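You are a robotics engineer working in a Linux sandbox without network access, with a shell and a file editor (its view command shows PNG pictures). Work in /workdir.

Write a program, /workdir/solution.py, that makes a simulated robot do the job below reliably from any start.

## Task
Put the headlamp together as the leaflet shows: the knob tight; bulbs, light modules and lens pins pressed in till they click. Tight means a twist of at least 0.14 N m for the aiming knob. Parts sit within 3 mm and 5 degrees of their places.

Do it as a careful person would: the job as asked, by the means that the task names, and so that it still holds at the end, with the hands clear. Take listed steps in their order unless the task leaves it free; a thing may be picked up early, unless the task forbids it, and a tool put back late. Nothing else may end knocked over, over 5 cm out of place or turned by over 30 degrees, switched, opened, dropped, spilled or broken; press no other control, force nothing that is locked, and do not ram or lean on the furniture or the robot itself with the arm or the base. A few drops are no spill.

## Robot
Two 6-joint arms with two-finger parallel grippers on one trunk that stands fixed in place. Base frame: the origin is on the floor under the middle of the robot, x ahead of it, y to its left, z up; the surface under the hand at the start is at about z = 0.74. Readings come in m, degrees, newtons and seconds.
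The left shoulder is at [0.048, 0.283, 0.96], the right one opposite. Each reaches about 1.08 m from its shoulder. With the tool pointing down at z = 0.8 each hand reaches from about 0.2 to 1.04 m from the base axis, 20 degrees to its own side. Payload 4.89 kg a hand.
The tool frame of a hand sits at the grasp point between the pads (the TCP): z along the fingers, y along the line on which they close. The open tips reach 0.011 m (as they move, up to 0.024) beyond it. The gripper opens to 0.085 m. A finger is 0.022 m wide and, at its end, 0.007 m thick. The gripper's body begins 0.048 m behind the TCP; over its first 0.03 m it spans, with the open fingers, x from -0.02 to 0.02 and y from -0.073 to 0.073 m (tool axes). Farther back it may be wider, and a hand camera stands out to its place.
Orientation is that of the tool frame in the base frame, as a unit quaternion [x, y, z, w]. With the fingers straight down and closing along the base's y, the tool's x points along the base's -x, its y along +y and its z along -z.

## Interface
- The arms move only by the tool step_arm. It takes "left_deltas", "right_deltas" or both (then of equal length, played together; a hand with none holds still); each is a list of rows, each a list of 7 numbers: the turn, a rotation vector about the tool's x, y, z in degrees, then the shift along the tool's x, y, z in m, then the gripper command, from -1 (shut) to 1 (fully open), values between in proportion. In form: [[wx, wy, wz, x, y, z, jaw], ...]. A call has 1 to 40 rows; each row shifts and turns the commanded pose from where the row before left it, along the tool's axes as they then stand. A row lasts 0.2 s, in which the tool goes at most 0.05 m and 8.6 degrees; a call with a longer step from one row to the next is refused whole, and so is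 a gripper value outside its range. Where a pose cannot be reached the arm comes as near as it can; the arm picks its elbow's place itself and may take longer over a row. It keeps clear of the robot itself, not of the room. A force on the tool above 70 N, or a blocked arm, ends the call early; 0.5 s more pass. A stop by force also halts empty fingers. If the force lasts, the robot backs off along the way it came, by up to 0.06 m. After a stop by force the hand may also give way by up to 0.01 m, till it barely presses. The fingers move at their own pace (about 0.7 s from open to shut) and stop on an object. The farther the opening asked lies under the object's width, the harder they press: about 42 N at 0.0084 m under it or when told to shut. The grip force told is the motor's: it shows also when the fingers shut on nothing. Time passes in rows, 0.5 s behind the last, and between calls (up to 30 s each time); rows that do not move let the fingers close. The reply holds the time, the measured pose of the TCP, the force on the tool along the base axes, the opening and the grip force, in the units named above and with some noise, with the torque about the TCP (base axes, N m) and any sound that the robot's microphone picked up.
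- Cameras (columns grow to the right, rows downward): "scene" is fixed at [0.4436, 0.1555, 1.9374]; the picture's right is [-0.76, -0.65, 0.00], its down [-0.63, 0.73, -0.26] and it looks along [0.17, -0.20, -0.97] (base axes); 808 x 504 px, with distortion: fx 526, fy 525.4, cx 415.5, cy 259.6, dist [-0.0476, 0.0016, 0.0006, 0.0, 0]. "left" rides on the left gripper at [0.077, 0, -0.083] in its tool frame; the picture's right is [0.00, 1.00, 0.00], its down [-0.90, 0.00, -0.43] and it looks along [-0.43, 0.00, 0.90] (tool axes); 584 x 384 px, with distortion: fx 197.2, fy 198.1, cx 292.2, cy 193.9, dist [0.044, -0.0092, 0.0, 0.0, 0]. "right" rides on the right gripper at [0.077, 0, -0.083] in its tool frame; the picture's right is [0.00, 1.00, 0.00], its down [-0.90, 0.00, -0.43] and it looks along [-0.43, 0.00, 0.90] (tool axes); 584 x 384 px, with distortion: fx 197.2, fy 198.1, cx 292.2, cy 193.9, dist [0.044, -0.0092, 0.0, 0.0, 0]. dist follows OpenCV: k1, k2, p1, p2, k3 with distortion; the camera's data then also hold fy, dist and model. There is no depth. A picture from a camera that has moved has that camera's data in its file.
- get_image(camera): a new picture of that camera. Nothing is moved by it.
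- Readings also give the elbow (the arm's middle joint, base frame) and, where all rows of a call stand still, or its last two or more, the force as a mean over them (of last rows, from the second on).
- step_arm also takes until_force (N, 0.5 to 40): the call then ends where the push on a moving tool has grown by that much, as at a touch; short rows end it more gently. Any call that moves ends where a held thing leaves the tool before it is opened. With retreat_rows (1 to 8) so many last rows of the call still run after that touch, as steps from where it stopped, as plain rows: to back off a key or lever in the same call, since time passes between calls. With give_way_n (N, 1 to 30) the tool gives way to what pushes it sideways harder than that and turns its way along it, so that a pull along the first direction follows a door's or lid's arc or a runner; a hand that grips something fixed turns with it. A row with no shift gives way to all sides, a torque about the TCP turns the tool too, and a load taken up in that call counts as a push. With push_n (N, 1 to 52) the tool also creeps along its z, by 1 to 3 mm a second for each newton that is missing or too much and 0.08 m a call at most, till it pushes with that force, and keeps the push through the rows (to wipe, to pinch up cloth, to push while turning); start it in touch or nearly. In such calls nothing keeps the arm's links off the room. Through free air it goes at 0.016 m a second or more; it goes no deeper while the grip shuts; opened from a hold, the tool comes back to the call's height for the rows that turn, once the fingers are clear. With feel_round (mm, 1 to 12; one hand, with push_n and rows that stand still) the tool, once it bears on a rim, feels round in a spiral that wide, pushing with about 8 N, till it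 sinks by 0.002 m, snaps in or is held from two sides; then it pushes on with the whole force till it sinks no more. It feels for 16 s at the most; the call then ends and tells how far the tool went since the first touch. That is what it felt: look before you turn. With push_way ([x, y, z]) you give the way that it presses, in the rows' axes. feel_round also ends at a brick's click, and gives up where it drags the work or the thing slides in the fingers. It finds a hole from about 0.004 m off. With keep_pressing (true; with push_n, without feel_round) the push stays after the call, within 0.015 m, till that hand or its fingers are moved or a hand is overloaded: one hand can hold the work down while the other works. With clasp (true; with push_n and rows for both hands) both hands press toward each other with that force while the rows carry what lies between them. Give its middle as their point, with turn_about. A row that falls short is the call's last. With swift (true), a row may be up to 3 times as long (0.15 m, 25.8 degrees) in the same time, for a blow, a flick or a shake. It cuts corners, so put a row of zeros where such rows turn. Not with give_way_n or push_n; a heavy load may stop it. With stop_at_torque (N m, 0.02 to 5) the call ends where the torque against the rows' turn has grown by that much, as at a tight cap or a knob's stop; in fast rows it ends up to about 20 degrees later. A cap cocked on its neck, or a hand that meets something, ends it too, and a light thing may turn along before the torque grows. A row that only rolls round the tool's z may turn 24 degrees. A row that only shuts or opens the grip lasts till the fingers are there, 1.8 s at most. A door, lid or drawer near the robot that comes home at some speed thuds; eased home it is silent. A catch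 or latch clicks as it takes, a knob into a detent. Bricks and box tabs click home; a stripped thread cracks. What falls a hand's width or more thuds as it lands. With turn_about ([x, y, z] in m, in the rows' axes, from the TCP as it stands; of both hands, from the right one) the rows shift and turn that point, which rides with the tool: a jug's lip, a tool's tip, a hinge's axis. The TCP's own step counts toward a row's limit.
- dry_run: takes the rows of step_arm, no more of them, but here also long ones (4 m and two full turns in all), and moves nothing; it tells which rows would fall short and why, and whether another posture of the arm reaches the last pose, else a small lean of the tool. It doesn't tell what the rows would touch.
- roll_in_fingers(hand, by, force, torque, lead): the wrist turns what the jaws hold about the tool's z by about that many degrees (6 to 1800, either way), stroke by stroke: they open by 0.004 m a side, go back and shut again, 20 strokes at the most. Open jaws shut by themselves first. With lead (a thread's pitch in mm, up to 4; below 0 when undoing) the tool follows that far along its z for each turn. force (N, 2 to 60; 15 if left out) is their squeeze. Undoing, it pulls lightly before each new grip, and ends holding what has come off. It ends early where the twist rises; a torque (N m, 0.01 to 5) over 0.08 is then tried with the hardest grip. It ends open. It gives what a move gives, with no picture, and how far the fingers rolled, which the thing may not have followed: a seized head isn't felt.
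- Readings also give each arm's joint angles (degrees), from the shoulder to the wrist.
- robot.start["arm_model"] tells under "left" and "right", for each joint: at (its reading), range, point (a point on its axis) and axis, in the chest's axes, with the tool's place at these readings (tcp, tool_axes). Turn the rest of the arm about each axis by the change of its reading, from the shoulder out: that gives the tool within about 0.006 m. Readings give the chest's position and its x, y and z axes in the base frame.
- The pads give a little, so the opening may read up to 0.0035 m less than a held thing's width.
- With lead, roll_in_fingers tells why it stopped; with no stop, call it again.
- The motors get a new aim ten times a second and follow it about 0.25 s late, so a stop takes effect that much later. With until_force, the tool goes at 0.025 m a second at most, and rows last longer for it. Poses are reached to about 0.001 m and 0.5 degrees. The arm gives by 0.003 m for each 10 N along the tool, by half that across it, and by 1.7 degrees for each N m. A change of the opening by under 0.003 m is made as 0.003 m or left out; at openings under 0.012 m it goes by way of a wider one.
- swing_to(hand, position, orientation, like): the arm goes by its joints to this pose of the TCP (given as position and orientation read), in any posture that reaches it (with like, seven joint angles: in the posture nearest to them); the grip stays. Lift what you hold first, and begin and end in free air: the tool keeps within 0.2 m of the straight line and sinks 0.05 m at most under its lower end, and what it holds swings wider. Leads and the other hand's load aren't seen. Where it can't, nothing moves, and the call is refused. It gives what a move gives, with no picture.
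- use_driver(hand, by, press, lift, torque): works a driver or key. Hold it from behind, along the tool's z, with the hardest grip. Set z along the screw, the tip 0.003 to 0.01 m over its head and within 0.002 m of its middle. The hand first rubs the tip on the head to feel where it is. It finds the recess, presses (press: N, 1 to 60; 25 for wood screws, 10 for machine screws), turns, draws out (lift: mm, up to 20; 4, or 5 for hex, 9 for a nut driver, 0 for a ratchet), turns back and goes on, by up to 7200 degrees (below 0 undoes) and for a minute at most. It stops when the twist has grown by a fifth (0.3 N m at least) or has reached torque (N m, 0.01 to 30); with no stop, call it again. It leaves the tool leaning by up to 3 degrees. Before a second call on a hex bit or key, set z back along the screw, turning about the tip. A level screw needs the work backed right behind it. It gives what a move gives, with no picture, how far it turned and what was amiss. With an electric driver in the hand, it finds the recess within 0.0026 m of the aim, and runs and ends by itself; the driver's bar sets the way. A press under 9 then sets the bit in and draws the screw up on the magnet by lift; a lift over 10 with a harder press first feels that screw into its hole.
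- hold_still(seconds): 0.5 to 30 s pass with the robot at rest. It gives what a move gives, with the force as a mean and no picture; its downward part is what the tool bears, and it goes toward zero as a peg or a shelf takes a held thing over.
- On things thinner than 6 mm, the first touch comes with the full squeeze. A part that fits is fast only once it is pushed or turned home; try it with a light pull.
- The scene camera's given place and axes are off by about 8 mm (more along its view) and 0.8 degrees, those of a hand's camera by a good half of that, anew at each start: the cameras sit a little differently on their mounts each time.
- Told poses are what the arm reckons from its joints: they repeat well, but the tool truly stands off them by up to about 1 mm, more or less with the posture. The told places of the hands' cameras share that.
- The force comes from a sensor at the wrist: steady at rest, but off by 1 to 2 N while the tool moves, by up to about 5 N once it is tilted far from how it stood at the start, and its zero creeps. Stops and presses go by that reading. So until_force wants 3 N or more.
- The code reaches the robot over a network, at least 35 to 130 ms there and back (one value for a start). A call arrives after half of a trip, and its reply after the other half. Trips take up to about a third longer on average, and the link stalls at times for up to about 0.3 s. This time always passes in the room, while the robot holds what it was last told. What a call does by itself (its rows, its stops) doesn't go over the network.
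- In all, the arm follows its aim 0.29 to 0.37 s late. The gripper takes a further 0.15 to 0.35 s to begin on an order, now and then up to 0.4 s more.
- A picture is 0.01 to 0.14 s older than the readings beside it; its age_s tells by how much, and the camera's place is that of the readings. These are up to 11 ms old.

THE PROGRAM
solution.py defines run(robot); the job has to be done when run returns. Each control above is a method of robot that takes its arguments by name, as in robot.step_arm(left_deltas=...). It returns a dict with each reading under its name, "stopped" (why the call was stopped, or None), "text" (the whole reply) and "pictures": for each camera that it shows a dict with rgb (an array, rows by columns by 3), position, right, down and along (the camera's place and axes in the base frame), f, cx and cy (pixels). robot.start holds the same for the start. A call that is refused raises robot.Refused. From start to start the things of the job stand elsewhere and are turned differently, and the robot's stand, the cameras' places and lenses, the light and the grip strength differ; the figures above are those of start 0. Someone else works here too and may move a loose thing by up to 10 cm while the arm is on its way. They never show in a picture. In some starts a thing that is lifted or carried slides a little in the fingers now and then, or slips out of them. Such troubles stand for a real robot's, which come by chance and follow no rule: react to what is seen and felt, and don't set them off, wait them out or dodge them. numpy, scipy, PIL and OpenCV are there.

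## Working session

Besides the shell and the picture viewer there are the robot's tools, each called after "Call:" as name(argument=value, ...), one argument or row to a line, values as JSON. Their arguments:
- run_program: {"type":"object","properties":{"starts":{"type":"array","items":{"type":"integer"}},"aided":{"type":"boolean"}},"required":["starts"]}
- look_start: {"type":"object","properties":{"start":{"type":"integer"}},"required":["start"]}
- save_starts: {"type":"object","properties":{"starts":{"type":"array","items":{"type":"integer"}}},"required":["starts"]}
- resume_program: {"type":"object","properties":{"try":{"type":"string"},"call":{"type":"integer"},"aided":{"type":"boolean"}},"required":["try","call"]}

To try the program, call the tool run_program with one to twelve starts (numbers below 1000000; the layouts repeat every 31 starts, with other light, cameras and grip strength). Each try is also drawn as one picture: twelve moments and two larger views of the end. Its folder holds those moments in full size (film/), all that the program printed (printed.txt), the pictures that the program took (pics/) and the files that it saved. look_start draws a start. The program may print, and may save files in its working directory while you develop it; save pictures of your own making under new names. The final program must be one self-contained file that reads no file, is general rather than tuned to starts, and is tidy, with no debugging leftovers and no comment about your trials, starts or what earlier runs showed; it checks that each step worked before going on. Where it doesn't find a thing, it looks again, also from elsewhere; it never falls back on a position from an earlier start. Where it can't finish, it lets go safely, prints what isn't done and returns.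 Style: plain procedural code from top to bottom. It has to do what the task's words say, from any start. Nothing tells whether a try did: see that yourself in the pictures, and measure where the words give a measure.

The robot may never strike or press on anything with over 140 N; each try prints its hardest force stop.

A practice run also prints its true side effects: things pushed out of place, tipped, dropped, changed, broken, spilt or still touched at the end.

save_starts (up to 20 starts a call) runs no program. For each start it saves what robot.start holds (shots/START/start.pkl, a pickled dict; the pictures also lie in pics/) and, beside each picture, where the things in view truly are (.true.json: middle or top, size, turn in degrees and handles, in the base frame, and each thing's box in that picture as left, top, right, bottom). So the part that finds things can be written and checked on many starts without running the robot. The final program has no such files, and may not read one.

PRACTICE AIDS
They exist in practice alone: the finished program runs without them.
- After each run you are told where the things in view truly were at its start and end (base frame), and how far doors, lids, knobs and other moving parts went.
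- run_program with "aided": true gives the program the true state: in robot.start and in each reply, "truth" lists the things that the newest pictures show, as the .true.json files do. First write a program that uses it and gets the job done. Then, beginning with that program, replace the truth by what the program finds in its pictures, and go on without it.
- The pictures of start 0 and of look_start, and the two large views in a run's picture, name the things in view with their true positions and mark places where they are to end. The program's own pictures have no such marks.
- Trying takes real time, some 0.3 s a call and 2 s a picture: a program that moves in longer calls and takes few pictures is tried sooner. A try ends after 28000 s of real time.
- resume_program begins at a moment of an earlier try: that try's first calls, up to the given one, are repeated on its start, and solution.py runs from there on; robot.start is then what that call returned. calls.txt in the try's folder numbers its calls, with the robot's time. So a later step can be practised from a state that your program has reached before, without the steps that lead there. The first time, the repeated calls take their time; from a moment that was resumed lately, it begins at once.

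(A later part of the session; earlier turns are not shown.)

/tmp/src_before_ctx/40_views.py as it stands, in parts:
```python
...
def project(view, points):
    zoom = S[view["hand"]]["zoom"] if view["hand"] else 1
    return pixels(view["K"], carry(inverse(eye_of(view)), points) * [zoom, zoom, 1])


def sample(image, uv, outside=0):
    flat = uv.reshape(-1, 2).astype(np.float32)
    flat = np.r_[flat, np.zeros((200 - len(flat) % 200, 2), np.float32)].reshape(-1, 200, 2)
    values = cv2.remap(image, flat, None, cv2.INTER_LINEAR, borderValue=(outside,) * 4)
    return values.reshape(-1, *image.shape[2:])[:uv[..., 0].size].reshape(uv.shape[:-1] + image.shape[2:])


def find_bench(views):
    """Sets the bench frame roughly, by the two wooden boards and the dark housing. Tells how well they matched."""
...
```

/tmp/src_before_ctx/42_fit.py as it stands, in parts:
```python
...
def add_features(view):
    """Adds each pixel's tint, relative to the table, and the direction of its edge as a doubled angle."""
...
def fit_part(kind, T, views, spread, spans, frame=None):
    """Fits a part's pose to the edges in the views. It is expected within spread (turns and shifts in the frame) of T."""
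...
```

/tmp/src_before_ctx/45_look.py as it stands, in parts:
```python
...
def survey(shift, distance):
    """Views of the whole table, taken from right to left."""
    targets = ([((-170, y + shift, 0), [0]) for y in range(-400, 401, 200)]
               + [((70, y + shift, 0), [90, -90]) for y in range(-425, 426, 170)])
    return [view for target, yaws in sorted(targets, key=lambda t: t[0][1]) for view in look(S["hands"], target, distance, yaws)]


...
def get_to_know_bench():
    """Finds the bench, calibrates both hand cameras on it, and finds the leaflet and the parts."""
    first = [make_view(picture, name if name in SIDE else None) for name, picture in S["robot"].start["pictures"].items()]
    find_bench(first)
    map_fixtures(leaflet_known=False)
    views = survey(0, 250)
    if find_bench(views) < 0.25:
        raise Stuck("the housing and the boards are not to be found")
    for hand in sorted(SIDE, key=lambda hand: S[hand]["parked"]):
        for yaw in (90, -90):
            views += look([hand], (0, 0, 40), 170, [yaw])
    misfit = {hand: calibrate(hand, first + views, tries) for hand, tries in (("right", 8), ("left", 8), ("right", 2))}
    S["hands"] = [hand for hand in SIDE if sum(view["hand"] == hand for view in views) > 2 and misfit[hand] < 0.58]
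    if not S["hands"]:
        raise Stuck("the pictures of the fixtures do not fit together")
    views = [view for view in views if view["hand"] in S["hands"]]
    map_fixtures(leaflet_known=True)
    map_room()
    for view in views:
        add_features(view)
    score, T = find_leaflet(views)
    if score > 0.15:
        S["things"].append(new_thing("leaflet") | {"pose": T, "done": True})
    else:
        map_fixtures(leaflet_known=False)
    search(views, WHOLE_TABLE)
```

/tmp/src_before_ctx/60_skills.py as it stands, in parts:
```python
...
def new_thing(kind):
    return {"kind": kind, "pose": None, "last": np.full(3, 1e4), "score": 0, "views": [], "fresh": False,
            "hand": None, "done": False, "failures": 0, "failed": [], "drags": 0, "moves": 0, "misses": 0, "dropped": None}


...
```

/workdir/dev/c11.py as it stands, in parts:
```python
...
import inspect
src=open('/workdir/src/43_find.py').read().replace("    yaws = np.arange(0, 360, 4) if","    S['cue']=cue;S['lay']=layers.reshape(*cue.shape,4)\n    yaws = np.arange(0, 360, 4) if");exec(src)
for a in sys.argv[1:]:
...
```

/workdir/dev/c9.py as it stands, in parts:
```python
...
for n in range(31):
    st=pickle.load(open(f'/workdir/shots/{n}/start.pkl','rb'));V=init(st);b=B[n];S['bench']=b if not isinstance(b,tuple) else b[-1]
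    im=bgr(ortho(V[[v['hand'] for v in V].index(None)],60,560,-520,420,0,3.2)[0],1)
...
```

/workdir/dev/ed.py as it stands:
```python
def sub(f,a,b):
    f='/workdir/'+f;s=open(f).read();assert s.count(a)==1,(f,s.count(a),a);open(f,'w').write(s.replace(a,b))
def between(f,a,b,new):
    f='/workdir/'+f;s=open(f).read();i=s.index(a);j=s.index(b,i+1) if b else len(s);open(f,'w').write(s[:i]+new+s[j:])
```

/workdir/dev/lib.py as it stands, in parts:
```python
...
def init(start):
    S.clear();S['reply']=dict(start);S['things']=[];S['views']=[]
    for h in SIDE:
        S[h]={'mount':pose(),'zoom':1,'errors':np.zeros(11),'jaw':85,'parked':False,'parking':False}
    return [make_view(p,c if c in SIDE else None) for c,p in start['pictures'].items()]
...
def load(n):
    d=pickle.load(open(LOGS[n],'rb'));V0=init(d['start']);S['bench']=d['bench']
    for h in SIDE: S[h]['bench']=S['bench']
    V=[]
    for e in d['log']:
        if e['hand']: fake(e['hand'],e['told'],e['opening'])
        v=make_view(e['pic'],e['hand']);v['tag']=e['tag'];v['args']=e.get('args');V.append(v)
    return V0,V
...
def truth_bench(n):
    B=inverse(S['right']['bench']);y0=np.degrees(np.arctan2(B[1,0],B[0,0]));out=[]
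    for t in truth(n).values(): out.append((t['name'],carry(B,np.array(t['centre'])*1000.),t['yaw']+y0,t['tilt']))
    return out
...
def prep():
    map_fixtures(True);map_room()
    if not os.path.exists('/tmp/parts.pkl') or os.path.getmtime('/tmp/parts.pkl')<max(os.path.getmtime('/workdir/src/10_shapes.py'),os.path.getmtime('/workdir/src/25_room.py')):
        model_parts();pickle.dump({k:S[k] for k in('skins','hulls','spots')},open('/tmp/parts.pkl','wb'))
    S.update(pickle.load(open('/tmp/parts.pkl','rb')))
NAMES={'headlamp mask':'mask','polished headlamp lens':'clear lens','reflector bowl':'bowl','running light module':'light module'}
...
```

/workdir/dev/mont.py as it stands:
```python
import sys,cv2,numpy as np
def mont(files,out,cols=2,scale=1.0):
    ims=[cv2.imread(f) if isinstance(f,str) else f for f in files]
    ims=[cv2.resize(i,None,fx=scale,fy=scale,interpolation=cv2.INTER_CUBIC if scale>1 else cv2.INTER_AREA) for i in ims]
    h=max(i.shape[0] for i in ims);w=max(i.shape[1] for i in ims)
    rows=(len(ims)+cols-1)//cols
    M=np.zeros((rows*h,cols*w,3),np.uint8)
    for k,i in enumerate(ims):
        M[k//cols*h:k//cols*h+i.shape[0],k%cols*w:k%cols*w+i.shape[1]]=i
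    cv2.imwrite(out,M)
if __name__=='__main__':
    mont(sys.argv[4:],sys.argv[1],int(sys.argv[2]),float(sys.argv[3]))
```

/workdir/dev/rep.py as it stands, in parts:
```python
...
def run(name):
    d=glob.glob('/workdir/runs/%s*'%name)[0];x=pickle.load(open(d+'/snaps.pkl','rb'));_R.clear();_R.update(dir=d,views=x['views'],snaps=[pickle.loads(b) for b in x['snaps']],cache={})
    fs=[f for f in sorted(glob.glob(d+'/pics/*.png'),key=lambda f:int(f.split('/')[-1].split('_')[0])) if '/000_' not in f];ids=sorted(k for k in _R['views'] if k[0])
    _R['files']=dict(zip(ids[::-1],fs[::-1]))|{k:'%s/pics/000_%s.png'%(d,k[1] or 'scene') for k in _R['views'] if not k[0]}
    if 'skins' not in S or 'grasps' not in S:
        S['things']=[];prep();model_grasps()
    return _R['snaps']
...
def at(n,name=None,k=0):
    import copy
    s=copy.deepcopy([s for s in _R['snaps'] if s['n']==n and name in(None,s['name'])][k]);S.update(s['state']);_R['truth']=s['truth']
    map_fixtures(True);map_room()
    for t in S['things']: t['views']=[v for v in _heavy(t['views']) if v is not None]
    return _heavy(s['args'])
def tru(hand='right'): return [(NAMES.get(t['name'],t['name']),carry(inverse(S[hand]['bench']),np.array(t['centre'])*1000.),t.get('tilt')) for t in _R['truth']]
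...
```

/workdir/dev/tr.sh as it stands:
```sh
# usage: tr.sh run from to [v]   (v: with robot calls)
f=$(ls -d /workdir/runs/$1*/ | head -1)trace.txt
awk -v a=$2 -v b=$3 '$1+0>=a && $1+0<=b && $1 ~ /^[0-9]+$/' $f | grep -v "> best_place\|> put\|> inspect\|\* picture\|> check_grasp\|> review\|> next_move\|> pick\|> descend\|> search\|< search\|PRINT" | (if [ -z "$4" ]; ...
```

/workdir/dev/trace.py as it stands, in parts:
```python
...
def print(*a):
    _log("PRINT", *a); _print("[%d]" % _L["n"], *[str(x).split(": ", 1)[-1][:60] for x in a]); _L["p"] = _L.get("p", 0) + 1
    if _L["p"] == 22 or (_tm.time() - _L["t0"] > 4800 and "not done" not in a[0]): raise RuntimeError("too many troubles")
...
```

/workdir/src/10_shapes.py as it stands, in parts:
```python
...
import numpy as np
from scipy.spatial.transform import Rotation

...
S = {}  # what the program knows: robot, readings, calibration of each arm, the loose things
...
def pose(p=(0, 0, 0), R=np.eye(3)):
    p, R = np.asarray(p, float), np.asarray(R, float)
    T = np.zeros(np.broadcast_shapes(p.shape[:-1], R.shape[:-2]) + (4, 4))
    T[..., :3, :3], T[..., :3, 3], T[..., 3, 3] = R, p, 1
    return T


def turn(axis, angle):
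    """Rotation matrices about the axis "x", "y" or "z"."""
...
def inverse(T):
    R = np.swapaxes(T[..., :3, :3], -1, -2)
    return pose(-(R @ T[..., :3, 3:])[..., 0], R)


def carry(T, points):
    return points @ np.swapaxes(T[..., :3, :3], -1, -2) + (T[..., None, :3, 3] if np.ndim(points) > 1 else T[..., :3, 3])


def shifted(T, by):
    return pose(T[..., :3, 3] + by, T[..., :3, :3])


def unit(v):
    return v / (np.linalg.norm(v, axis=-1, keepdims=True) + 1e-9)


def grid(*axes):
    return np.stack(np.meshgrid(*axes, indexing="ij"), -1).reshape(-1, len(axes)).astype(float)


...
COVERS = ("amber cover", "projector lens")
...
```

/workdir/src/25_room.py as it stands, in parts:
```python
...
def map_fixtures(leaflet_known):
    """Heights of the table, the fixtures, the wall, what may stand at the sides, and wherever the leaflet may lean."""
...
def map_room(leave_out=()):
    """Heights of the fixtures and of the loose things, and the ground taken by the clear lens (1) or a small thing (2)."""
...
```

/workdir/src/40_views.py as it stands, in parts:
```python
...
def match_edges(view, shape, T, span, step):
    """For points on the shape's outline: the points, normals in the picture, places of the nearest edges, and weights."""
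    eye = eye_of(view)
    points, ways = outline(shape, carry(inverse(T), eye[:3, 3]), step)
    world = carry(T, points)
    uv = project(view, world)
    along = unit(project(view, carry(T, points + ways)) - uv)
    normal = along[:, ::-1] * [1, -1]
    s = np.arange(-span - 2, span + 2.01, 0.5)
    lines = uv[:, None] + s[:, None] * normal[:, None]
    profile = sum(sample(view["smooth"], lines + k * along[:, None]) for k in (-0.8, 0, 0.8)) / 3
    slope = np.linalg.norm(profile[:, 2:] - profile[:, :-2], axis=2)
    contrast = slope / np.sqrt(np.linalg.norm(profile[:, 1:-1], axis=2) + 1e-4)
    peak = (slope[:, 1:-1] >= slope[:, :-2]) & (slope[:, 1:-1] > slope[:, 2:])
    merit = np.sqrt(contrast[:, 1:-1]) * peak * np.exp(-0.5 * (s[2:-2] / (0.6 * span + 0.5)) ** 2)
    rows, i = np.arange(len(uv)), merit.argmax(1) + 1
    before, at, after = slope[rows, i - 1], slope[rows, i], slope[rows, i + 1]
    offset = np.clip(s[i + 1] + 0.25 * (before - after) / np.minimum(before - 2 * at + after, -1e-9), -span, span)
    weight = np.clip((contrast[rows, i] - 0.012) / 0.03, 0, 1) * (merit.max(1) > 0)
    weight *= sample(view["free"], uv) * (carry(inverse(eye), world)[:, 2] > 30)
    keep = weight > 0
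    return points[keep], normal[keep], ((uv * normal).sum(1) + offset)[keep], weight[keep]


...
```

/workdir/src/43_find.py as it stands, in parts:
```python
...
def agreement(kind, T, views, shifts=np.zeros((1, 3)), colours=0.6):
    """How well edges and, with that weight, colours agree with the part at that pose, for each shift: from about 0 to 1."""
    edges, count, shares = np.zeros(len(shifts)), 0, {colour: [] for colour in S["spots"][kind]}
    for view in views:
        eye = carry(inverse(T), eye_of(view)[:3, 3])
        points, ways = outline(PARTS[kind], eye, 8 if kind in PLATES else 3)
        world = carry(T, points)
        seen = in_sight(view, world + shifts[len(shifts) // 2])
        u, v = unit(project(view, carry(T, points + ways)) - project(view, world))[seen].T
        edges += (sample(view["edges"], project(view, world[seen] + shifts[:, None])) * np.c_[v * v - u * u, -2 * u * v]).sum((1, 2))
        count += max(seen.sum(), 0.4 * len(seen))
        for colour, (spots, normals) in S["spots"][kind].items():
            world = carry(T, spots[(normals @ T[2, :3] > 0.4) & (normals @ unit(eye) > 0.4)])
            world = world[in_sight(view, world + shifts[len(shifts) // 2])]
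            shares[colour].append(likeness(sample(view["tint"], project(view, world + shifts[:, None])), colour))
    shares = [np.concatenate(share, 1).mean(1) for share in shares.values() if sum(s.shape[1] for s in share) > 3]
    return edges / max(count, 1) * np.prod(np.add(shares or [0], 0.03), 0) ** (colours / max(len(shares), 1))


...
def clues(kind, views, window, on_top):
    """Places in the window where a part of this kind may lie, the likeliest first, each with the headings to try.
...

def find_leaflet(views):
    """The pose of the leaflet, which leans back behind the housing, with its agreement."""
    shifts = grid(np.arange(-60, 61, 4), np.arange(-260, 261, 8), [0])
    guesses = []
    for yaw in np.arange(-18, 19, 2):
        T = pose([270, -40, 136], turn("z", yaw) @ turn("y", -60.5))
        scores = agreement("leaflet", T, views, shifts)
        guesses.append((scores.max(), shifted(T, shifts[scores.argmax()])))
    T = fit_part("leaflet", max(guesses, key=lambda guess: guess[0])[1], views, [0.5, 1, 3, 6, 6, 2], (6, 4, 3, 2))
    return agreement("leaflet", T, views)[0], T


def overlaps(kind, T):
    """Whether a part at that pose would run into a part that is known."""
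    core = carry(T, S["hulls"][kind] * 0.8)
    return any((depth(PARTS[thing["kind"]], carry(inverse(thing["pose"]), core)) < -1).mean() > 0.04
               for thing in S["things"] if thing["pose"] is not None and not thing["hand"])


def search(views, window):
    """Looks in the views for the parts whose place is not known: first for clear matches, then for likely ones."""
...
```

View /workdir/view/a.png

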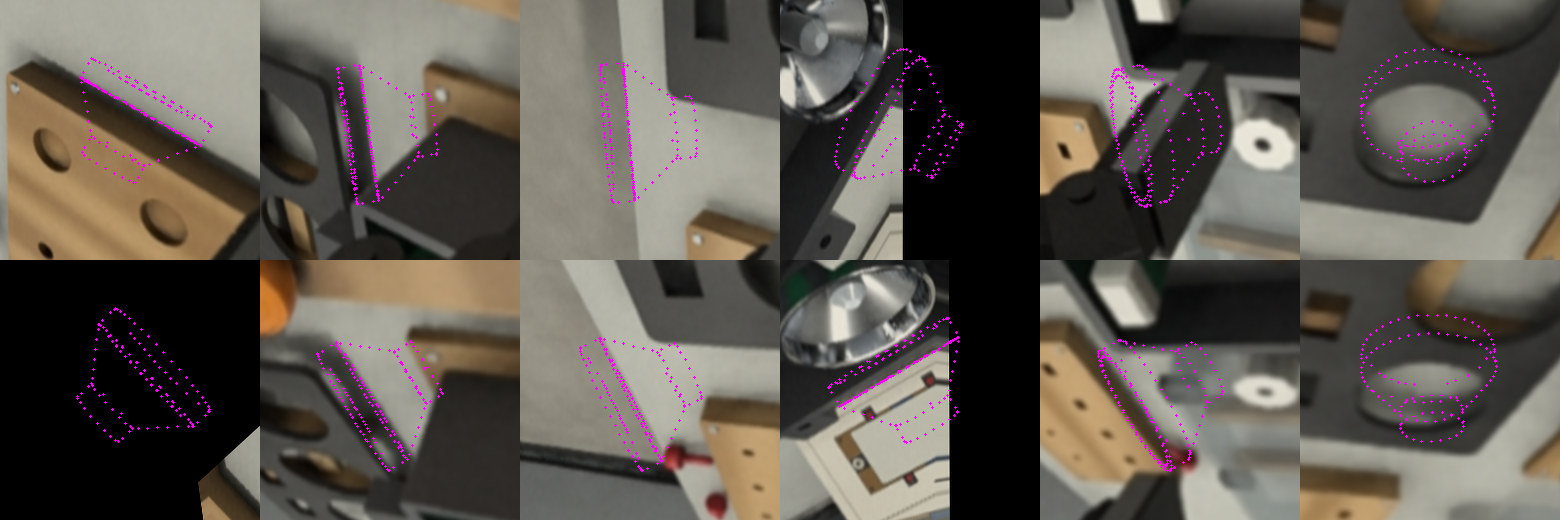

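```bash
cd /workdir && cat > /tmp/e.py <<'E'
exec(open('dev/ed.py').read())
sub('src/43_find.py','''        u, v = unit(project(view, carry(T, points + ways)) - project(view, world))[seen].T
        edges += (sample(view["edges"], project(view, world[seen] + shifts[:, None])) * np.c_[v * v - u * u, -2 * u * v]).sum((1, 2))
        count += max(seen.sum(), 0.4 * len(seen))
''','''        uv = project(view, world)
        u, v = unit(project(view, carry(T, points + ways)) - uv).T
        # Edges that fall together in the picture count only once.
        weight = 1 / np.exp(-cdist(uv, uv, "sqeuclidean") / 4).sum(1)
        wanted = weight[:, None] * np.c_[v * v - u * u, -2 * u * v]
        edges += (sample(view["edges"], project(view, world[seen] + shifts[:, None])) * wanted[seen]).sum((1, 2))
        count += max(weight[seen].sum(), 0.4 * weight.sum())
''')
sub('src/10_shapes.py','''from scipy.spatial.transform''','''from scipy.spatial.distance import cdist
from scipy.spatial.transform''')
between('src/43_find.py','def find_leaflet','def overlaps','''def find_leaflet(views, near, reach, colours):
    """The pose of the leaflet, which leans back behind the housing, within reach (x, y, yaw) of a pose; with its agreement."""
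    shifts = grid(np.arange(-reach[0], reach[0] + 1, 4), np.arange(-reach[1], reach[1] + 1, 6), [0])
    guesses = []
    for yaw in np.degrees(np.arctan2(-near[0, 1], near[1, 1])) + np.arange(-reach[2], reach[2] + 1, 2):
        T = pose([*near[:2, 3], 136], turn("z", yaw) @ turn("y", -60.5))
        scores = agreement("leaflet", T, views, shifts, colours)
        guesses.append((scores.max(), shifted(T, shifts[scores.argmax()])))
    T = fit_part("leaflet", max(guesses, key=lambda guess: guess[0])[1], views, [0.5, 1, 3, 6, 6, 2], (6, 4, 3, 2))
    return agreement("leaflet", T, views, colours=colours)[0], T


''')
sub('src/45_look.py','''    map_fixtures(leaflet_known=False)
    views = survey(0, 250)
''','''    map_fixtures(leaflet_known=True)
    map_room()
    overview = [view for view in first if not view["hand"]]
    add_features(overview[0])
    score, leaflet = find_leaflet(overview, pose([270, 0, 136]), (60, 240, 18), 0.6)
    reach = (28, 30, 4) if score > 0.3 else (60, 240, 18)
    map_fixtures(leaflet_known=False)
    views = survey(0, 250)
''')
sub('src/45_look.py','''    score, T = find_leaflet(views)
    if score > 0.15:
        S["things"].append(new_thing("leaflet") | {"pose": T, "done": True})
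''','''    closer, T = find_leaflet(views, leaflet if score > 0.3 else pose([270, 0, 136]), reach, 0.1)
    if max(score, closer) > 0.3:
        S["things"].append(new_thing("leaflet") | {"pose": T if closer > 0.15 else leaflet, "done": True})
''')
E
python3 /tmp/e.py && cat > dev/leaf.py <<'E'
exec(open('dev/rep.py').read())
seen=set()
for d in sorted(glob.glob('runs/0[12]*/snaps.pkl'))[::-1]:
    name=d.split('/')[1];n=int(name.split('start')[1])
    if n in seen: continue
    seen.add(n)
    try:
        sn=run(name);s=[s for s in sn if s['name']=='search'][0]
        st=pickle.load(open(f'shots/{n}/start.pkl','rb'));keep={k:S[k] for k in ('skins','hulls','spots','grasps')}
        V=init(st);S.update(keep);find_bench(V);map_fixtures(True);map_room();sc=[v for v in V if not v['hand']];add_features(sc[0])
        s0,T0=find_leaflet(sc,pose([270,0,136]),(60,240,18),.6)
        views,_=at(s['n'],'search');old=[t['pose'][:3,3].round() for t in S['things'] if t['kind']=='leaflet']
        S['things']=[t for t in S['things'] if t['kind']!='leaflet'];map_room()
        s1,T1=find_leaflet(views,T0,(28,30,4),.1);s2,T2=find_leaflet(views,pose([270,0,136]),(60,240,18),.1)
        print(name,'%.2f'%s0,T0[:3,3].round(),'%.2f'%s1,T1[:3,3].round(),'wide %.2f'%s2,T2[:3,3].round(),'old',old,flush=True)
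    except Exception as e: print(name,repr(e))
E
time OMP_NUM_THREADS=2 python3 dev/leaf.py
```

```text
021_start22 0.74 [242. -95. 138.] 0.34 [249. -91. 136.] wide 0.24 [259.   2. 136.] old [array([252., -54., 137.])]
021_start19 0.61 [299.  44. 139.] 0.22 [279.  51. 137.] wide 0.24 [281.  48. 136.] old [array([284., -44., 136.])]
021_start18 0.54 [293.  64. 135.] 0.25 [273.  42. 136.] wide 0.25 [274.  42. 136.] old [array([269., -20., 136.])]
021_start16 0.52 [255.  23. 138.] 0.25 [265.  26. 132.] wide 0.24 [262.  16. 134.] old [array([262.,  18., 134.])]
021_start11 0.76 [257.  39. 134.] 0.25 [273.  51. 137.] wide 0.19 [272.  -2. 137.] old [array([270., -42., 137.])]
021_start10 0.68 [256. -41. 139.] 0.27 [239. -21. 139.] wide 0.27 [240. -13. 138.] old [array([249., -20., 132.])]
020_start9 0.76 [272. -15. 136.] 0.31 [280. -16. 136.] wide 0.28 [278.  12. 137.] old [array([279.,  12., 136.])]
020_start6 0.75 [260. -15. 136.] 0.28 [250. -22. 134.] wide 0.25 [246.   6. 137.] old [array([250., -22., 134.])]
020_start5 0.74 [269. -60. 139.] 0.26 [269. -72. 137.] wide 0.19 [275. -19. 136.] old [array([272., -72., 135.])]
020_start3 0.66 [268.  -5. 139.] 0.27 [266.  -0. 139.] wide 0.28 [270.  -8. 136.] old [array([275.,  -8., 133.])]
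020_start14 0.76 [255. -16. 134.] 0.29 [261. -15. 134.] wide 0.25 [256.  13. 137.] old [array([259., -32., 136.])]
019_start24 0.76 [265. -18. 132.] 0.28 [266. -19. 138.] wide 0.27 [268.   1. 137.] old [array([267., -27., 138.])]
018_start8 0.65 [271. -83. 136.] 0.27 [258. -84. 138.] wide 0.18 [259.   0. 136.] old [array([258., -59., 137.])]
018_start13 0.58 [263.   2. 140.] 0.28 [267.  -2. 138.] wide 0.27 [266.   7. 138.] old [array([268.,  -1., 137.])]
017_start7 0.77 [269. -36. 141.] 0.24 [278. -38. 136.] wide 0.21 [276.  -1. 137.] old [array([274., -39., 137.])]
017_start1 0.77 [240.  14. 145.] 0.31 [248.  19. 134.] wide 0.26 [246.   2. 136.] old [array([247.,   2., 136.])]
real	1m43.218s
user	1m47.465s
sys	0m1.804s
```

```bash
cd /workdir && cat > dev/pale.py <<'E'
exec(open('dev/rep.py').read())
for name in sys.argv[1:]:
    sn=run(name);n=int(name.split('start')[1]);s=[s for s in sn if s['name']=='search'][0]
    st=pickle.load(open(f'shots/{n}/start.pkl','rb'));keep={k:S[k] for k in ('skins','hulls','spots','grasps')}
    V=init(st);S.update(keep);find_bench(V);map_fixtures(True);map_room();sc=[v for v in V if not v['hand']];add_features(sc[0])
    s0,T0=find_leaflet(sc,pose([270,0,136]),(60,240,18),.6)
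    views,win=at(s['n'],'search');S['things']=[t for t in S['things'] if t['kind']!='leaflet'];map_room()
    S['things'].append(new_thing('leaflet')|{'pose':find_leaflet(views,T0,(28,30,4),.1)[1],'done':True})
    log=[];_m=match
    def match(k,p,y,v):
        r=_m(k,p,y,v);log.append((k,r[0],r[1]));return r
    t=time.time();search(views,win);match=_m
    tr=tru();out=[]
    for t_ in S['things']:
        if t_['kind']=='leaflet': continue
        k=t_['kind'];c=[np.linalg.norm(p-t_['last']) for m,p,_ in tr if m==k]
        e=min(c) if c else -1
        out.append('%s%s'%(k.split()[-1][:3],' LOST' if t_['pose'] is None else '%d'%(100*t_['score'])+('' if 0<=e<3 or k=='lens pin' else '@%d,%d,%d'%tuple(t_['last']))))
    print(name,'%ds'%(time.time()-t),' '.join(out))
    fs={}
    for k,sc_,T in log:
        if T is not None and not any(t_['kind']==k and np.linalg.norm(t_['last']-T[:3,3])<(30 if k in COVERS+('bowl',) else 15) for t_ in S['things']) and sc_>max(.24,fs.get(k,(0,))[0]): fs[k]=(sc_,T[:3,3])
    print('     false:',' '.join('%s %d@%d,%d,%d'%(k,100*v[0],*v[1]) for k,v in fs.items()),flush=True)
E
(OMP_NUM_THREADS=1 python3 dev/pale.py 021_start11 021_start22 021_start19 021_start18 > /tmp/p1.txt 2>&1 & OMP_NUM_THREADS=1 python3 dev/pale.py 021_start16 021_start10 020_start9 020_start3 > /tmp/p2.txt 2>&1; wait); cat /tmp/p1.txt /tmp/p2.txt
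```

```text
021_start11 73s kno77@-176,-441,10 bul55 bul54 bul58 mod74 mod73 mod72 mod54 bow67 bow62 bow37 len63 cov74 mas73 len63 pin71 pin68 pin66 pin65
     false: bowl 31@85,351,20
021_start22 57s kno34@-205,-36,37 bul55 bul50 bul49 mod79 mod71 mod70 mod69 bow61 bow55 bow55 len67 cov70 mas69 len60 pin77 pin71 pin71 pin66
     false: knob 25@236,-308,13
021_start19 21s kno76@-134,-469,10 bul62 bul51 bul55 mod76 mod74 mod73 mod64 bow63 bow62 bow52 len78 cov88 mas87 len52 pin74 pin74 pin71 pin59
     false: 
021_start18 58s kno72@-161,-263,26 bul48 bul40 bul45 mod75 mod71 mod62 mod49 bow62 bow61 bow59 len84 cov81 mas70 len51 pin77 pin73 pin70 pin62
     false: 
021_start16 27s kno57@-184,-149,13 bul53 bul52 bul51 mod79 mod75 mod69 mod67 bow54 bow53 bow46 len68 cov80 mas84 len52 pin73 pin70 pin69 pin67
     false: bowl 44@23,442,20 knob 26@37,451,12
021_start10 26s kno65@-149,-225,26 bul64 bul57 bul50 mod78 mod73 mod72 mod57 bow58 bow52 bow51 len91 cov89 mas75 len62 pin74 pin73 pin73 pin68
     false: 
020_start9 57s kno57@-176,-167,12 bul64 bul40 bul63 mod75 mod71 mod71 mod68 bow69 bow66 bow56 len73 cov84 mas71 len57 pin74 pin71 pin70 pin56
     false: white bulb 25@-181,-176,19
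020_start3 21s kno74@-115,-153,10 bul60@-190,448,8 bul54 bul48 mod77 mod73 mod73 mod67 bow67 bow63 bow62 len78 cov87 mas87 len58 pin76 pin75 pin74 pin63
     false: 
```

```bash
cd /workdir && cat > /tmp/a.py <<'E'
exec(open('dev/rep.py').read())
sn=run('021_start11')
for n in map(int,sys.argv[1:]):
        views,win=at(n,'search')
        map_room()
        out=[]
        for top in (False,True):
          for p,y in clues('bowl',views,win,top):
            a=match('bowl',p,y,views)
            if a[0]>0.22 and a[1][0,3]<190:
                out.append('%s%s %.2f'%('T'*top,a[1][:3,3].round().astype(int),a[0]))
        print(n,len(views),'; '.join(out),flush=True)
E
(OMP_NUM_THREADS=1 python3 /tmp/a.py 606 610 614 619 > /tmp/p1.txt 2>&1 & OMP_NUM_THREADS=1 python3 /tmp/a.py 623 627 631 636 > /tmp/p2.txt 2>&1; wait); cat /tmp/p1.txt /tmp/p2.txt;  W=200 bash dev/tr.sh 021_start22 575 730 | head -70
```

```text
606 11 [-98 447  20] 0.37; [-98 447  20] 0.37; [-84 449  20] 0.24; [-98 447  20] 0.37; [-97 454  18] 0.29; [-84 455  20] 0.22
610 2 [89 77 30] 0.26; [ 96 280  20] 0.24
614 2 T[-86 171  47] 0.23; T[-85 106  13] 0.24
619 2 
623 2 [-156  -67   18] 0.24
627 2 [-151  -73   18] 0.36; T[ 57 -13  85] 0.23; T[57 -6 85] 0.26
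631 2 [80 35 22] 0.25; T[ -50 -144   67] 0.35
636 2 [  69 -121   86] 0.24; T[  66 -122   87] 0.23; T[  69 -121   86] 0.24
576 < descend False 0.0
581 < pick mod#7 [-157.6 -220.1 30. ] t0 y0 s0.67 <err [ 0.2 -0.3 -11.8] tilt 0>
581 < best_place [-36. -78. 50.5] t0 y0 final True tool [-36. -78. 76.5] t180 y180
585 < descend True 8.4
590 < put True mod#7 [-36. -78. 50.5] t0 y0 s0.67 <err [-0.1 -0.3 -0.3] tilt 1>
590 < do_step None
590 > do_step bowl [17. 74. 46.]
596 < review bowl#8 [118.1 294.8 17.9] t0 y2 s0.67 <err [ 0.3 -0.5 -0.9] tilt 0>
596 < next_move bowl cost 2.1 left g[-7.5 0. 21. ] lean -0.0 w58 tool [110.6 295.5 38.9] t180 y175; targets [0]
598 ! pick the bowl is not where it was
602 < review bowl#8 [169.9 212.5 17.9] t0 y1 s0.62 <err [ 1. -0.9 -0.8] tilt 0>
606 < review bowl#8 [169.2 213.1 17.9] t0 y2 s0.60 <err [ 0.3 -0.3 -0.9] tilt 0>
606 < next_move bowl cost 3.1 left g[-2.6 0. 20.5] lean -20.0 w58 tool [166.7 213.6 38.4] t160 y-10; targets [0. 3. 3.1 8.2]
612 < descend False 0.0
617 < pick bowl#8 [169.4 212.9 18.2] t0 y2 s0.60 <err [ -0.5 -0.5 -11.6] tilt 0>
617 < best_place [-170. 285. 35.9] t0 y0 final False tool [-172.5 285.4 56.5] t160 y-10
621 < check_grasp g[-2.7 -0.1 20.6] lean -20.5 <err [-0.6 0.1 0.8] tilt 0>
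621 < best_place [-170. 285. 35.9] t0 y0 final False tool [-172.7 285.4 56.5] t160 y-9
623 < descend True 0.6
625 < put False bowl#8 [-170. 285. 35.9] t0 y0 s0.60 <err [ 0.2 -0.2 -0.8] tilt 0>
629 < review bowl#8 [-169.7 284.9 35.9] t0 y1 s0.57 <err [ 0.5 -0.2 -0.9] tilt 0>
629 < next_move bowl cost 0.5 left g[-2.5 0. 21. ] lean -0.0 w58 tool [-172.1 285.6 56.9] t180 y164; targets [0]
632 < descend False -0.1
637 < pick bowl#8 [-169.5 284.9 35.9] t0 y1 s0.57 <err [ 0.7 -0.2 -12.9] tilt 0>
637 < best_place [17. 74. 46.] t0 y0 final True tool [15.1 72.4 67. ] t180 y-140
641 < check_grasp g[-2.7 -0. 20.7] lean -0.3 <err [0.2 0.8 0.1] tilt 1>
641 < best_place [17. 74. 46.] t0 y0 final True tool [14.9 72.2 66.7] t180 y-140
645 < descend True 0.2
651 < inspect True bowl#8 [17. 74. 46.] t0 y0 s0.57 <err [ 0. -0.3 -0.8] tilt 0>
651 < put True bowl#8 [17. 74. 46.] t0 y0 s0.57 <err [ 0. -0.3 -0.8] tilt 0>
651 < do_step None
651 > do_step bowl [17. 0. 46.]
655 < review bowl#9 [-59. 434.9 17.9] t0 y2 s0.61 <err [ 0.3 -0.4 -0.9] tilt 0>
655 < next_move bowl cost 0.1 left g[ 0. 0. 21.] lean -0.0 w58 tool [-59. 434.9 38.9] t180 y-173; targets [0]
658 < descend False -0.1
663 < pick bowl#9 [-58.8 435. 17.8] t0 y2 s0.61 <err [ 0.5 0.8 -13. ] tilt 0>
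663 < best_place [17. 0. 46.] t0 y0 final True tool [17. 0. 67.] t180 y-150
667 < check_grasp g[-0.2 -0.1 20.5] lean -0.2 <err [-0.2 0.2 0.9] tilt 0>
667 < best_place [17. 0. 46.] t0 y0 final True tool [16.9 -0.2 66.5] t180 y-150
671 < descend True 0.5
677 < inspect True bowl#9 [17. 0. 46.] t0 y0 s0.61 <err [-0. -0.3 -0.8] tilt 0>
677 < put True bowl#9 [17. 0. 46.] t0 y0 s0.61 <err [-0. -0.3 -0.8] tilt 0>
677 < do_step None
677 > do_step bowl [ 17. -74. 46.]
681 < review bowl#10 [106.1 385.9 17.9] t0 y-1 s0.58 <err [ 0.3 -0.5 -0.9] tilt 0>
681 < next_move bowl cost 2.2 left g[-4.2 0. 25.5] lean -8.0 w58 tool [104.7 389.8 43.4] t172 y109; targets [0]
687 < descend False 1.0
690 < pick bowl#10 [106.1 385.7 18.1] t0 y-1 s0.58 <err [ 0.4 -0.6 -12.7] tilt 0>
690 < best_place [ 17. -74. 46.] t0 y0 final True tool [ 13.8 -71.3 71.5] t172 y140
694 < check_grasp g[-4. -0.1 25.7] lean -7.9 <err [0.4 0. 0. ] tilt 0>
694 < best_place [ 17. -74. 46.] t0 y0 final True tool [ 13.9 -71.5 71.7] t172 y140
698 < descend True 0.2
704 < inspect True bowl#10 [ 17. -74. 46.] t0 y0 s0.58 <err [-0.1 -0.3 -0.8] tilt 0>
704 < put True bowl#10 [ 17. -74. 46.] t0 y0 s0.58 <err [-0.1 -0.3 -0.8] tilt 0>
704 < do_step None
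704 > do_step projector lens [17. 74. 71.]
708 < review projector lens#11 [-152.5 160.1 25.7] t16 y-88 s0.81 <err [ 0.6 -0. -1. ] tilt 16>
708 < next_move projector lens cost 1.8 left g[ 5. -0. 14.5] lean -0.0 w58 tool [-152.5 160.9 41. ] t164 y92; targets [0]
712 < descend False -0.5
717 < pick projector lens#11 [-152.6 160.2 26. ] t16 y-87 s0.81 <err [ 0.5 0. -12.8] tilt 16>
717 < best_place [17. 74. 71.] t0 y0 final True tool [13.2 70.8 85.5] t180 y40
719 ! put the projector lens slipped out of the fingers
724 < review projector lens#11 [14.8 78.4 70.8] t0 y-139 s0.62 <err [-1.2 2.1 -3.9] tilt 28>
724 < next_move projector lens cost 2.1 left g[ 5. -0. 14.5] lean -0.0 w58 tool [11.5 74.7 85.3] t180 y48; targets [0]
730 < descend False -0.3
```

```bash
cd /workdir && cat > /tmp/a.py <<'E'
exec(open('dev/rep.py').read())
sn=run('021_start22')
at(704,'do_step');last=None
B=inverse(S['right']['bench'])
for s in sn:
    cur=[(NAMES.get(t['name'],t['name']),tuple(carry(B,np.array(t['centre'])*1000.).round().astype(int).tolist()),t.get('tilt')) for t in s['truth'] if t['name'] in('amber cover','headlamp mask','projector lens')]
    if cur!=last and s['n']<760: print(s['n'],s['name'],cur)
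    last=cur
E
python3 /tmp/a.py | cut -c1-200 | head -40; W=220 bash dev/tr.sh 021_start22 712 745 v
```

```text
0 survey []
34 calibrate [('projector lens', (-153, 160, 27), 16), ('amber cover', (-254, 33, 19), 27), ('mask', (-173, 38, 18), 7)]
49 put [('projector lens', (-153, 160, 27), 16), ('amber cover', (-255, 33, 19), 26), ('mask', (-173, 38, 18), 7)]
185 review [('projector lens', (-153, 160, 27), 16), ('amber cover', (-255, 34, 18), 26), ('mask', (-173, 38, 18), 7)]
220 put [('projector lens', (-153, 160, 27), 16), ('amber cover', (-256, 34, 18), 26), ('mask', (-173, 38, 18), 7)]
717 put [('projector lens', (-153, 160, 39), 16), ('amber cover', (-8, 28, -698), 19), ('mask', (-173, 38, 17), 0)]
724 review [('projector lens', (16, 76, 75), 28), ('amber cover', (282, 24, -731), 180), ('mask', (-173, 38, 17), 0)]
732 set_down [('projector lens', (17, 75, 86), 32), ('amber cover', (282, 24, -731), 180), ('mask', (-173, 38, 17), 0)]
735 check_grasp [('projector lens', (-168, 252, 55), 31), ('amber cover', (282, 24, -731), 180), ('mask', (-173, 38, 17), 0)]
744 review [('projector lens', (-167, 252, 32), 0), ('amber cover', (282, 24, -731), 180), ('mask', (-173, 38, 17), 0)]
754 put [('projector lens', (-167, 252, 44), 0), ('amber cover', (282, 24, -731), 180), ('mask', (-173, 38, 17), 0)]
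757 check_grasp [('projector lens', (16, 74, 92), 1), ('amber cover', (282, 24, -731), 180), ('mask', (-173, 38, 17), 0)]
712 . l {'n': 15, 'until_force': 4.5} -> [-152.4 160.8 40.8] lean 16.3 w73.1 F [ 0.8 0. -0.1] 
712 < descend False -0.5
713 . l 1 -> [-153.4 161.3 40.8] lean 16.2 w73.1 F [ 0.5 -0.6 0. ] 
714 . l 1 -> [-152.6 161. 41.9] lean 15.9 w73.1 F [0.1 0.3 0. ] 
715 . l 1 -> [-152.6 161. 40.8] lean 15.8 w73.1 F [ 0.8 -0.3 0. ] 
716 . l 1 -> [-152.6 160.7 41.1] lean 16.0 w57.0 F [ 0.8 -0.2 0.1] 
717 . l {'n': 4, 'until_force': 25} -> [-152.6 161. 53. ] lean 16.0 w57.0 F [ 0.4 0.3 -1.4] heard: thud
717 < pick projector lens#11 [-152.6 160.2 26. ] t16 y-87 s0.81 <err [ 0.5 0. -12.8] tilt 16>
717 < best_place [17. 74. 71.] t0 y0 final True tool [13.2 70.8 85.5] t180 y40
718 . l 4 -> [-152.9 161.1 84.7] lean 16.0 w57.0 F [ 0.7 -0.3 -0.7] 
719 . l 32 -> [ 12.7 71.3 112.2] lean 0.5 w0.0 F [ 0.4 -0.3 3.9] the held thing left the tool; 
719 ! put the projector lens slipped out of the fingers
720 . l 5 -> [ 12.2 71.5 152.6] lean 0.5 w0.0 F [-0.2 0.1 -0.4] 
721 . l 4 -> [-17.4 40.6 210.8] lean 0.1 w85.1 F [ 0.7 0.3 -0.8] 
723 . l 11 -> [ 5.1 117.4 212.8] lean 35.1 w85.1 F [-0.8 1.2 0.2] 
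724 < review projector lens#11 [14.8 78.4 70.8] t0 y-139 s0.62 <err [-1.2 2.1 -3.9] tilt 28>
724 < next_move projector lens cost 2.1 left g[ 5. -0. 14.5] lean -0.0 w58 tool [11.5 74.7 85.3] t180 y48; targets [0]
725 . l 11 -> [ 11. 74.6 136.9] lean 0.1 w68.3 F [ 0.5 -0.1 0.5] 
726 . l 1 -> [ 10.9 74.8 126.6] lean 0.1 w68.3 F [ 0.2 -0.6 0.2] 
728 . l 1 -> [ 12.1 74. 126.9] lean 0.1 w68.3 F [0.1 0. 0.3] 
729 . l 1 -> [ 11.3 74.8 126.9] lean 0.1 w68.3 F [-0.2 0.6 0.1] 
730 . l {'n': 15, 'until_force': 4.5} -> [11. 74.7 85. ] lean 0.1 w68.3 F [-0.4 0.2 0.1] 
730 < descend False -0.3
731 . l 1 -> [11. 74.6 85.3] lean 0.1 w47.9 F [0.1 0. 0.4] 
732 . l {'n': 4, 'until_force': 25} -> [11. 74.4 97. ] lean 0.3 w47.9 F [-0.2 0.2 -1.4] 
732 < pick projector lens#11 [14.6 78.3 70.7] t0 y-139 s0.62 <err [ -2.4 3. -15. ] tilt 32>
732 > set_down 
732 < best_place [-170. 255. 31.] t0 y0 final False tool [-173.2 251.2 45.5] t180 y50
733 . l 3 -> [ 11.2 74.2 111.7] lean 0.1 w47.9 F [ 0.1 0.1 -1.4] 
734 . l 11 -> [-173. 251.2 77.7] lean 0.3 w47.9 F [ 0.5 0. -1.4] 
735 . l 3 -> [-173.1 251.2 65.3] lean 0.4 w47.9 F [0. 0.1 0. ] 
736 < check_grasp g[ 5.3 -0.1 14.3] lean 0.8 <err [-1.6 3.1 -3.1] tilt 31>
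736 < best_place [-170. 255. 31.] t0 y0 final False tool [-173.5 251. 45.3] t179 y50
737 . l 1 -> [-173.1 251.2 65.2] lean 1.2 w47.9 F [ 0.3 0. -0.4] 
738 . l {'n': 20, 'until_force': 4.5} -> [-173.6 250.9 53.1] lean 0.8 w47.6 F [-0.3 0.2 0.6] TOUCH's line, as far along as the tool got
738 < descend True 7.7
739 . l 1 -> [-173.5 250.9 53.1] lean 0.8 w54.9 F [0.1 0.5 0.6] 
740 . l 6 -> [-173.8 250.6 97.9] lean 0.8 w54.9 F [ 0.3 -0.1 0.1] 
740 < put False projector lens#11 [-170. 255. 31.] t0 y0 s0.62 <err [-2.8 2.8 -0.8] tilt 0>
741 . l 4 -> [-209.6 215.3 111.5] lean 0.2 w85.1 F [0.3 0.2 0. ] 
743 . l 7 -> [-169.2 255. 128.4] lean 34.9 w85.1 F [-0.3 1.1 0.7] 
744 < review projector lens#11 [-167.2 251.7 31. ] t0 y2 s0.81 <err [-0.1 -0.4 -0.8] tilt 0>
744 < next_move projector lens cost 1.7 left g[ 5. -0. 14.5] lean -0.0 w58 tool [-163.1 254.5 45.5] t180 y-146; targets [0]
745 . l 24 -> [-163.5 254.4 88.3] lean 0.2 w73.1 F [ 0. 0.5 -0.6] 
```

```bash
cd /workdir && cat > /tmp/a.py <<'E'
exec(open('dev/lib.py').read())
for n in range(31):
    st=pickle.load(open(f'shots/{n}/start.pkl','rb'))
    V=init(st);find_bench(V)
    out=[]
    for name,p,yaw,tilt in truth_bench(n):
        k=NAMES.get(name,name)
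        odd={'mask':tilt>1,'clear lens':tilt>1,'amber cover':tilt>3,'projector lens':tilt>3,'bowl':tilt>3}.get(k, not(tilt<3 or 88<=tilt<=97) or (p[2]>12 and tilt>3))
        if p[0]<-245 or odd: out.append('%s(%d,%d,%d t%d)'%(k.split()[-1][:4] if k!='projector lens' else 'proj',*p,tilt))
    print(n,' '.join(out))
E
OMP_NUM_THREADS=2 python3 /tmp/a.py
```

```text
0 lens(38,-344,25 t5) bulb(-269,342,8 t96) modu(-255,-204,7 t90)
1 lens(21,-406,19 t2) pin(-95,20,6 t76) pin(-94,-300,6 t76)
2 cove(-238,127,18 t29) lens(91,-352,26 t4) pin(-246,-180,8 t90)
3 proj(83,404,24 t31) lens(75,-327,25 t5) modu(-48,-149,15 t90) pin(-88,-9,6 t76)
4 proj(-168,143,20 t7) cove(-215,18,30 t7) mask(-166,40,17 t7) lens(87,-371,25 t4) bulb(65,132,17 t96) bulb(-1,135,17 t96) modu(-25,-165,14 t109)
5 proj(15,147,23 t4) bulb(-49,149,10 t104) modu(-251,-380,7 t90) modu(-259,-303,7 t90) modu(-253,-222,7 t90)
6 lens(22,-342,25 t5) pin(-257,22,8 t90) pin(-82,-165,6 t76)
7 lens(56,-304,25 t5) bulb(4,159,10 t104) modu(102,-135,10 t78) pin(-249,58,8 t90)
8 modu(-274,-383,7 t90) pin(-250,-248,8 t90)
9 proj(-146,115,20 t9) mask(-175,1,23 t9) lens(34,-330,25 t5)
10 bowl(45,165,19 t6) bowl(116,403,20 t57) lens(60,-357,26 t4) modu(65,-165,19 t104)
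11 bowl(-87,449,20 t58) modu(-248,-199,7 t90) pin(-254,-329,8 t90) pin(-255,-248,8 t90)
12 proj(-142,131,21 t7) mask(-158,34,18 t7) lens(39,-375,25 t5) pin(-147,-214,19 t8) pin(-247,-112,8 t90)
13 lens(36,-423,25 t5)
14 proj(-196,163,22 t25) cove(-242,337,13 t13) lens(57,-348,27 t5) bulb(-252,237,8 t96) bulb(-268,106,8 t96) modu(-272,-304,7 t90) modu(-75,-123,13 t80)
15 modu(78,-140,12 t98) modu(-81,-147,13 t103) pin(-255,-246,8 t90)
16 bowl(33,447,20 t56) bowl(116,205,20 t57) proj(-136,148,23 t26) lens(67,-388,25 t5)
17 cove(86,216,18 t28) lens(56,-307,27 t5) modu(-256,-356,7 t90)
18 lens(64,-373,25 t4) modu(57,-137,15 t90) modu(-59,-140,15 t90)
19 lens(55,-396,25 t5) pin(-257,-325,8 t90)
20 bowl(53,162,20 t14) lens(32,-292,25 t5) modu(-260,-122,7 t90)
21 bowl(27,451,20 t57) proj(-183,144,22 t26) bulb(39,132,17 t96) modu(-32,-157,15 t90)
22 proj(-148,165,26 t16) cove(-249,38,18 t27) mask(-168,43,17 t7) lens(0,-385,29 t5)
23 lens(27,-413,26 t4)
24 lens(51,-378,25 t5) bulb(-18,141,17 t96) modu(-59,-151,15 t90)
25 proj(-95,73,23 t27) cove(-256,115,17 t26)
26 proj(-101,114,24 t32) lens(81,-362,25 t5) pin(-280,-241,8 t90)
27 bowl(101,0,19 t6) modu(-248,-244,7 t90) modu(-265,-387,7 t90)
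28 bowl(35,416,20 t57) bowl(-49,134,19 t6) bulb(-248,197,8 t96) modu(-259,-397,7 t90) pin(-260,-257,8 t90)
29 cove(-93,111,18 t27) lens(62,-406,25 t5) modu(-259,-198,7 t90) pin(-247,-441,8 t90)
30 bowl(40,165,19 t6) cove(-215,154,17 t26) lens(20,-248,19 t2) bulb(-262,293,8 t96) modu(-253,-323,7 t90)
```

```bash
cd /workdir && for f in runs/0{17,18,19,20,21}_*/trace.txt; do awk -v f=${f:5:11} '/< next_move/{nm=$0} /left the tool/{print f, $1, substr(nm,index(nm,"next_move")+10,75), "|", substr($0,index($0,". "),70)}' $f; done | cut -c1-210; echo; for k in "projector lens" "amber cover" bowl "mask" "clear lens" "lens pin" "light module" "white bulb" "amber bulb" knob; do echo "$k: $(cat runs/0{17,18,19,20,21}_*/trace.txt | grep -c "< pick $k")"; done; grep -h "< next_move projector" runs/0{18,19,20,21}_*/trace.txt | sed -E 's/.*next_move projector lens //; s/tool.*//' | sort | uniq -c
```

```text
020_start9/ 535 projector lens cost 1.8 right g[-5.  -0.  14.5] lean -0.0 w58 tool [-153.1  | . r 21 -> [-118.2  116.7   99.5] lean 11.7 w20.9 F [ 0.4 -0.1  0.3] st
021_start16 894 lens pin cost 11.3 left g[-18.1  -0.    0. ] lean -90.0 w31 tool [-112.4 -4 | . l 3 -> [  55.4 -230.5   61.9] lean 0.3 w0.0 F [-0.2 -0.1  0.8] stopp
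021_start19 551 projector lens cost 1.7 right g[-5.  -0.  14.5] lean -0.0 w58 tool [-14.9 3 | . r 20 -> [  4.9 158.8 102. ] lean 0.3 w32.9 F [ 0.7  0.2 -0.5] stoppe
021_start19 678 clear lens cost 0.4 right g[80.  70.   5.1] lean -0.0 w24 tool [  -9.6 -453 | . r 16 -> [ -36.3 -304.6  117.5] lean 3.6 w0.0 F [ 1.3  0.  -0.7] stop
021_start22 164 white bulb cost 12.5 left g[ 23.   -0.  -21.5] lean 90.0 w12 tool [  6.3 15 | . l 5 -> [  6.  155.3  98.7] lean 21.0 w0.0 F [-0.6  0.6  0.2] stopped
021_start22 719 projector lens cost 1.8 left g[ 5.  -0.  14.5] lean -0.0 w58 tool [-152.5   | . l 32 -> [ 12.7  71.3 112.2] lean 0.5 w0.0 F [ 0.4 -0.3  3.9] stopped

projector lens: 18
amber cover: 17
bowl: 36
mask: 17
clear lens: 16
lens pin: 120
light module: 123
white bulb: 85
amber bulb: 40
knob: 19
      3 cost 0.0 left g[-0. -0.  9.] lean -0.0 w58 
      2 cost 0.2 left g[-0. -0.  9.] lean -0.0 w58 
      1 cost 1.4 left g[-5.  -0.  13.5] lean -0.0 w58 
      1 cost 1.5 right g[-5.  -0.  13.3] lean -0.0 w58 
      1 cost 1.6 right g[-5.  -0.  13.5] lean -0.0 w58 
      4 cost 1.7 left g[ 5.  -0.  14.5] lean -0.0 w58 
      1 cost 1.7 left g[-5.  -0.  14.5] lean -0.0 w58 
      3 cost 1.7 right g[-5.  -0.  14.5] lean -0.0 w58 
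      1 cost 1.8 left g[ 5.  -0.  14.5] lean -0.0 w58 
      2 cost 1.8 right g[-5.  -0.  14.5] lean -0.0 w58 
      1 cost 2.1 left g[ 5.  -0.  14.5] lean -0.0 w58 
      1 cost 2.2 left g[-5.  -0.  14.5] lean -0.0 w58 
```

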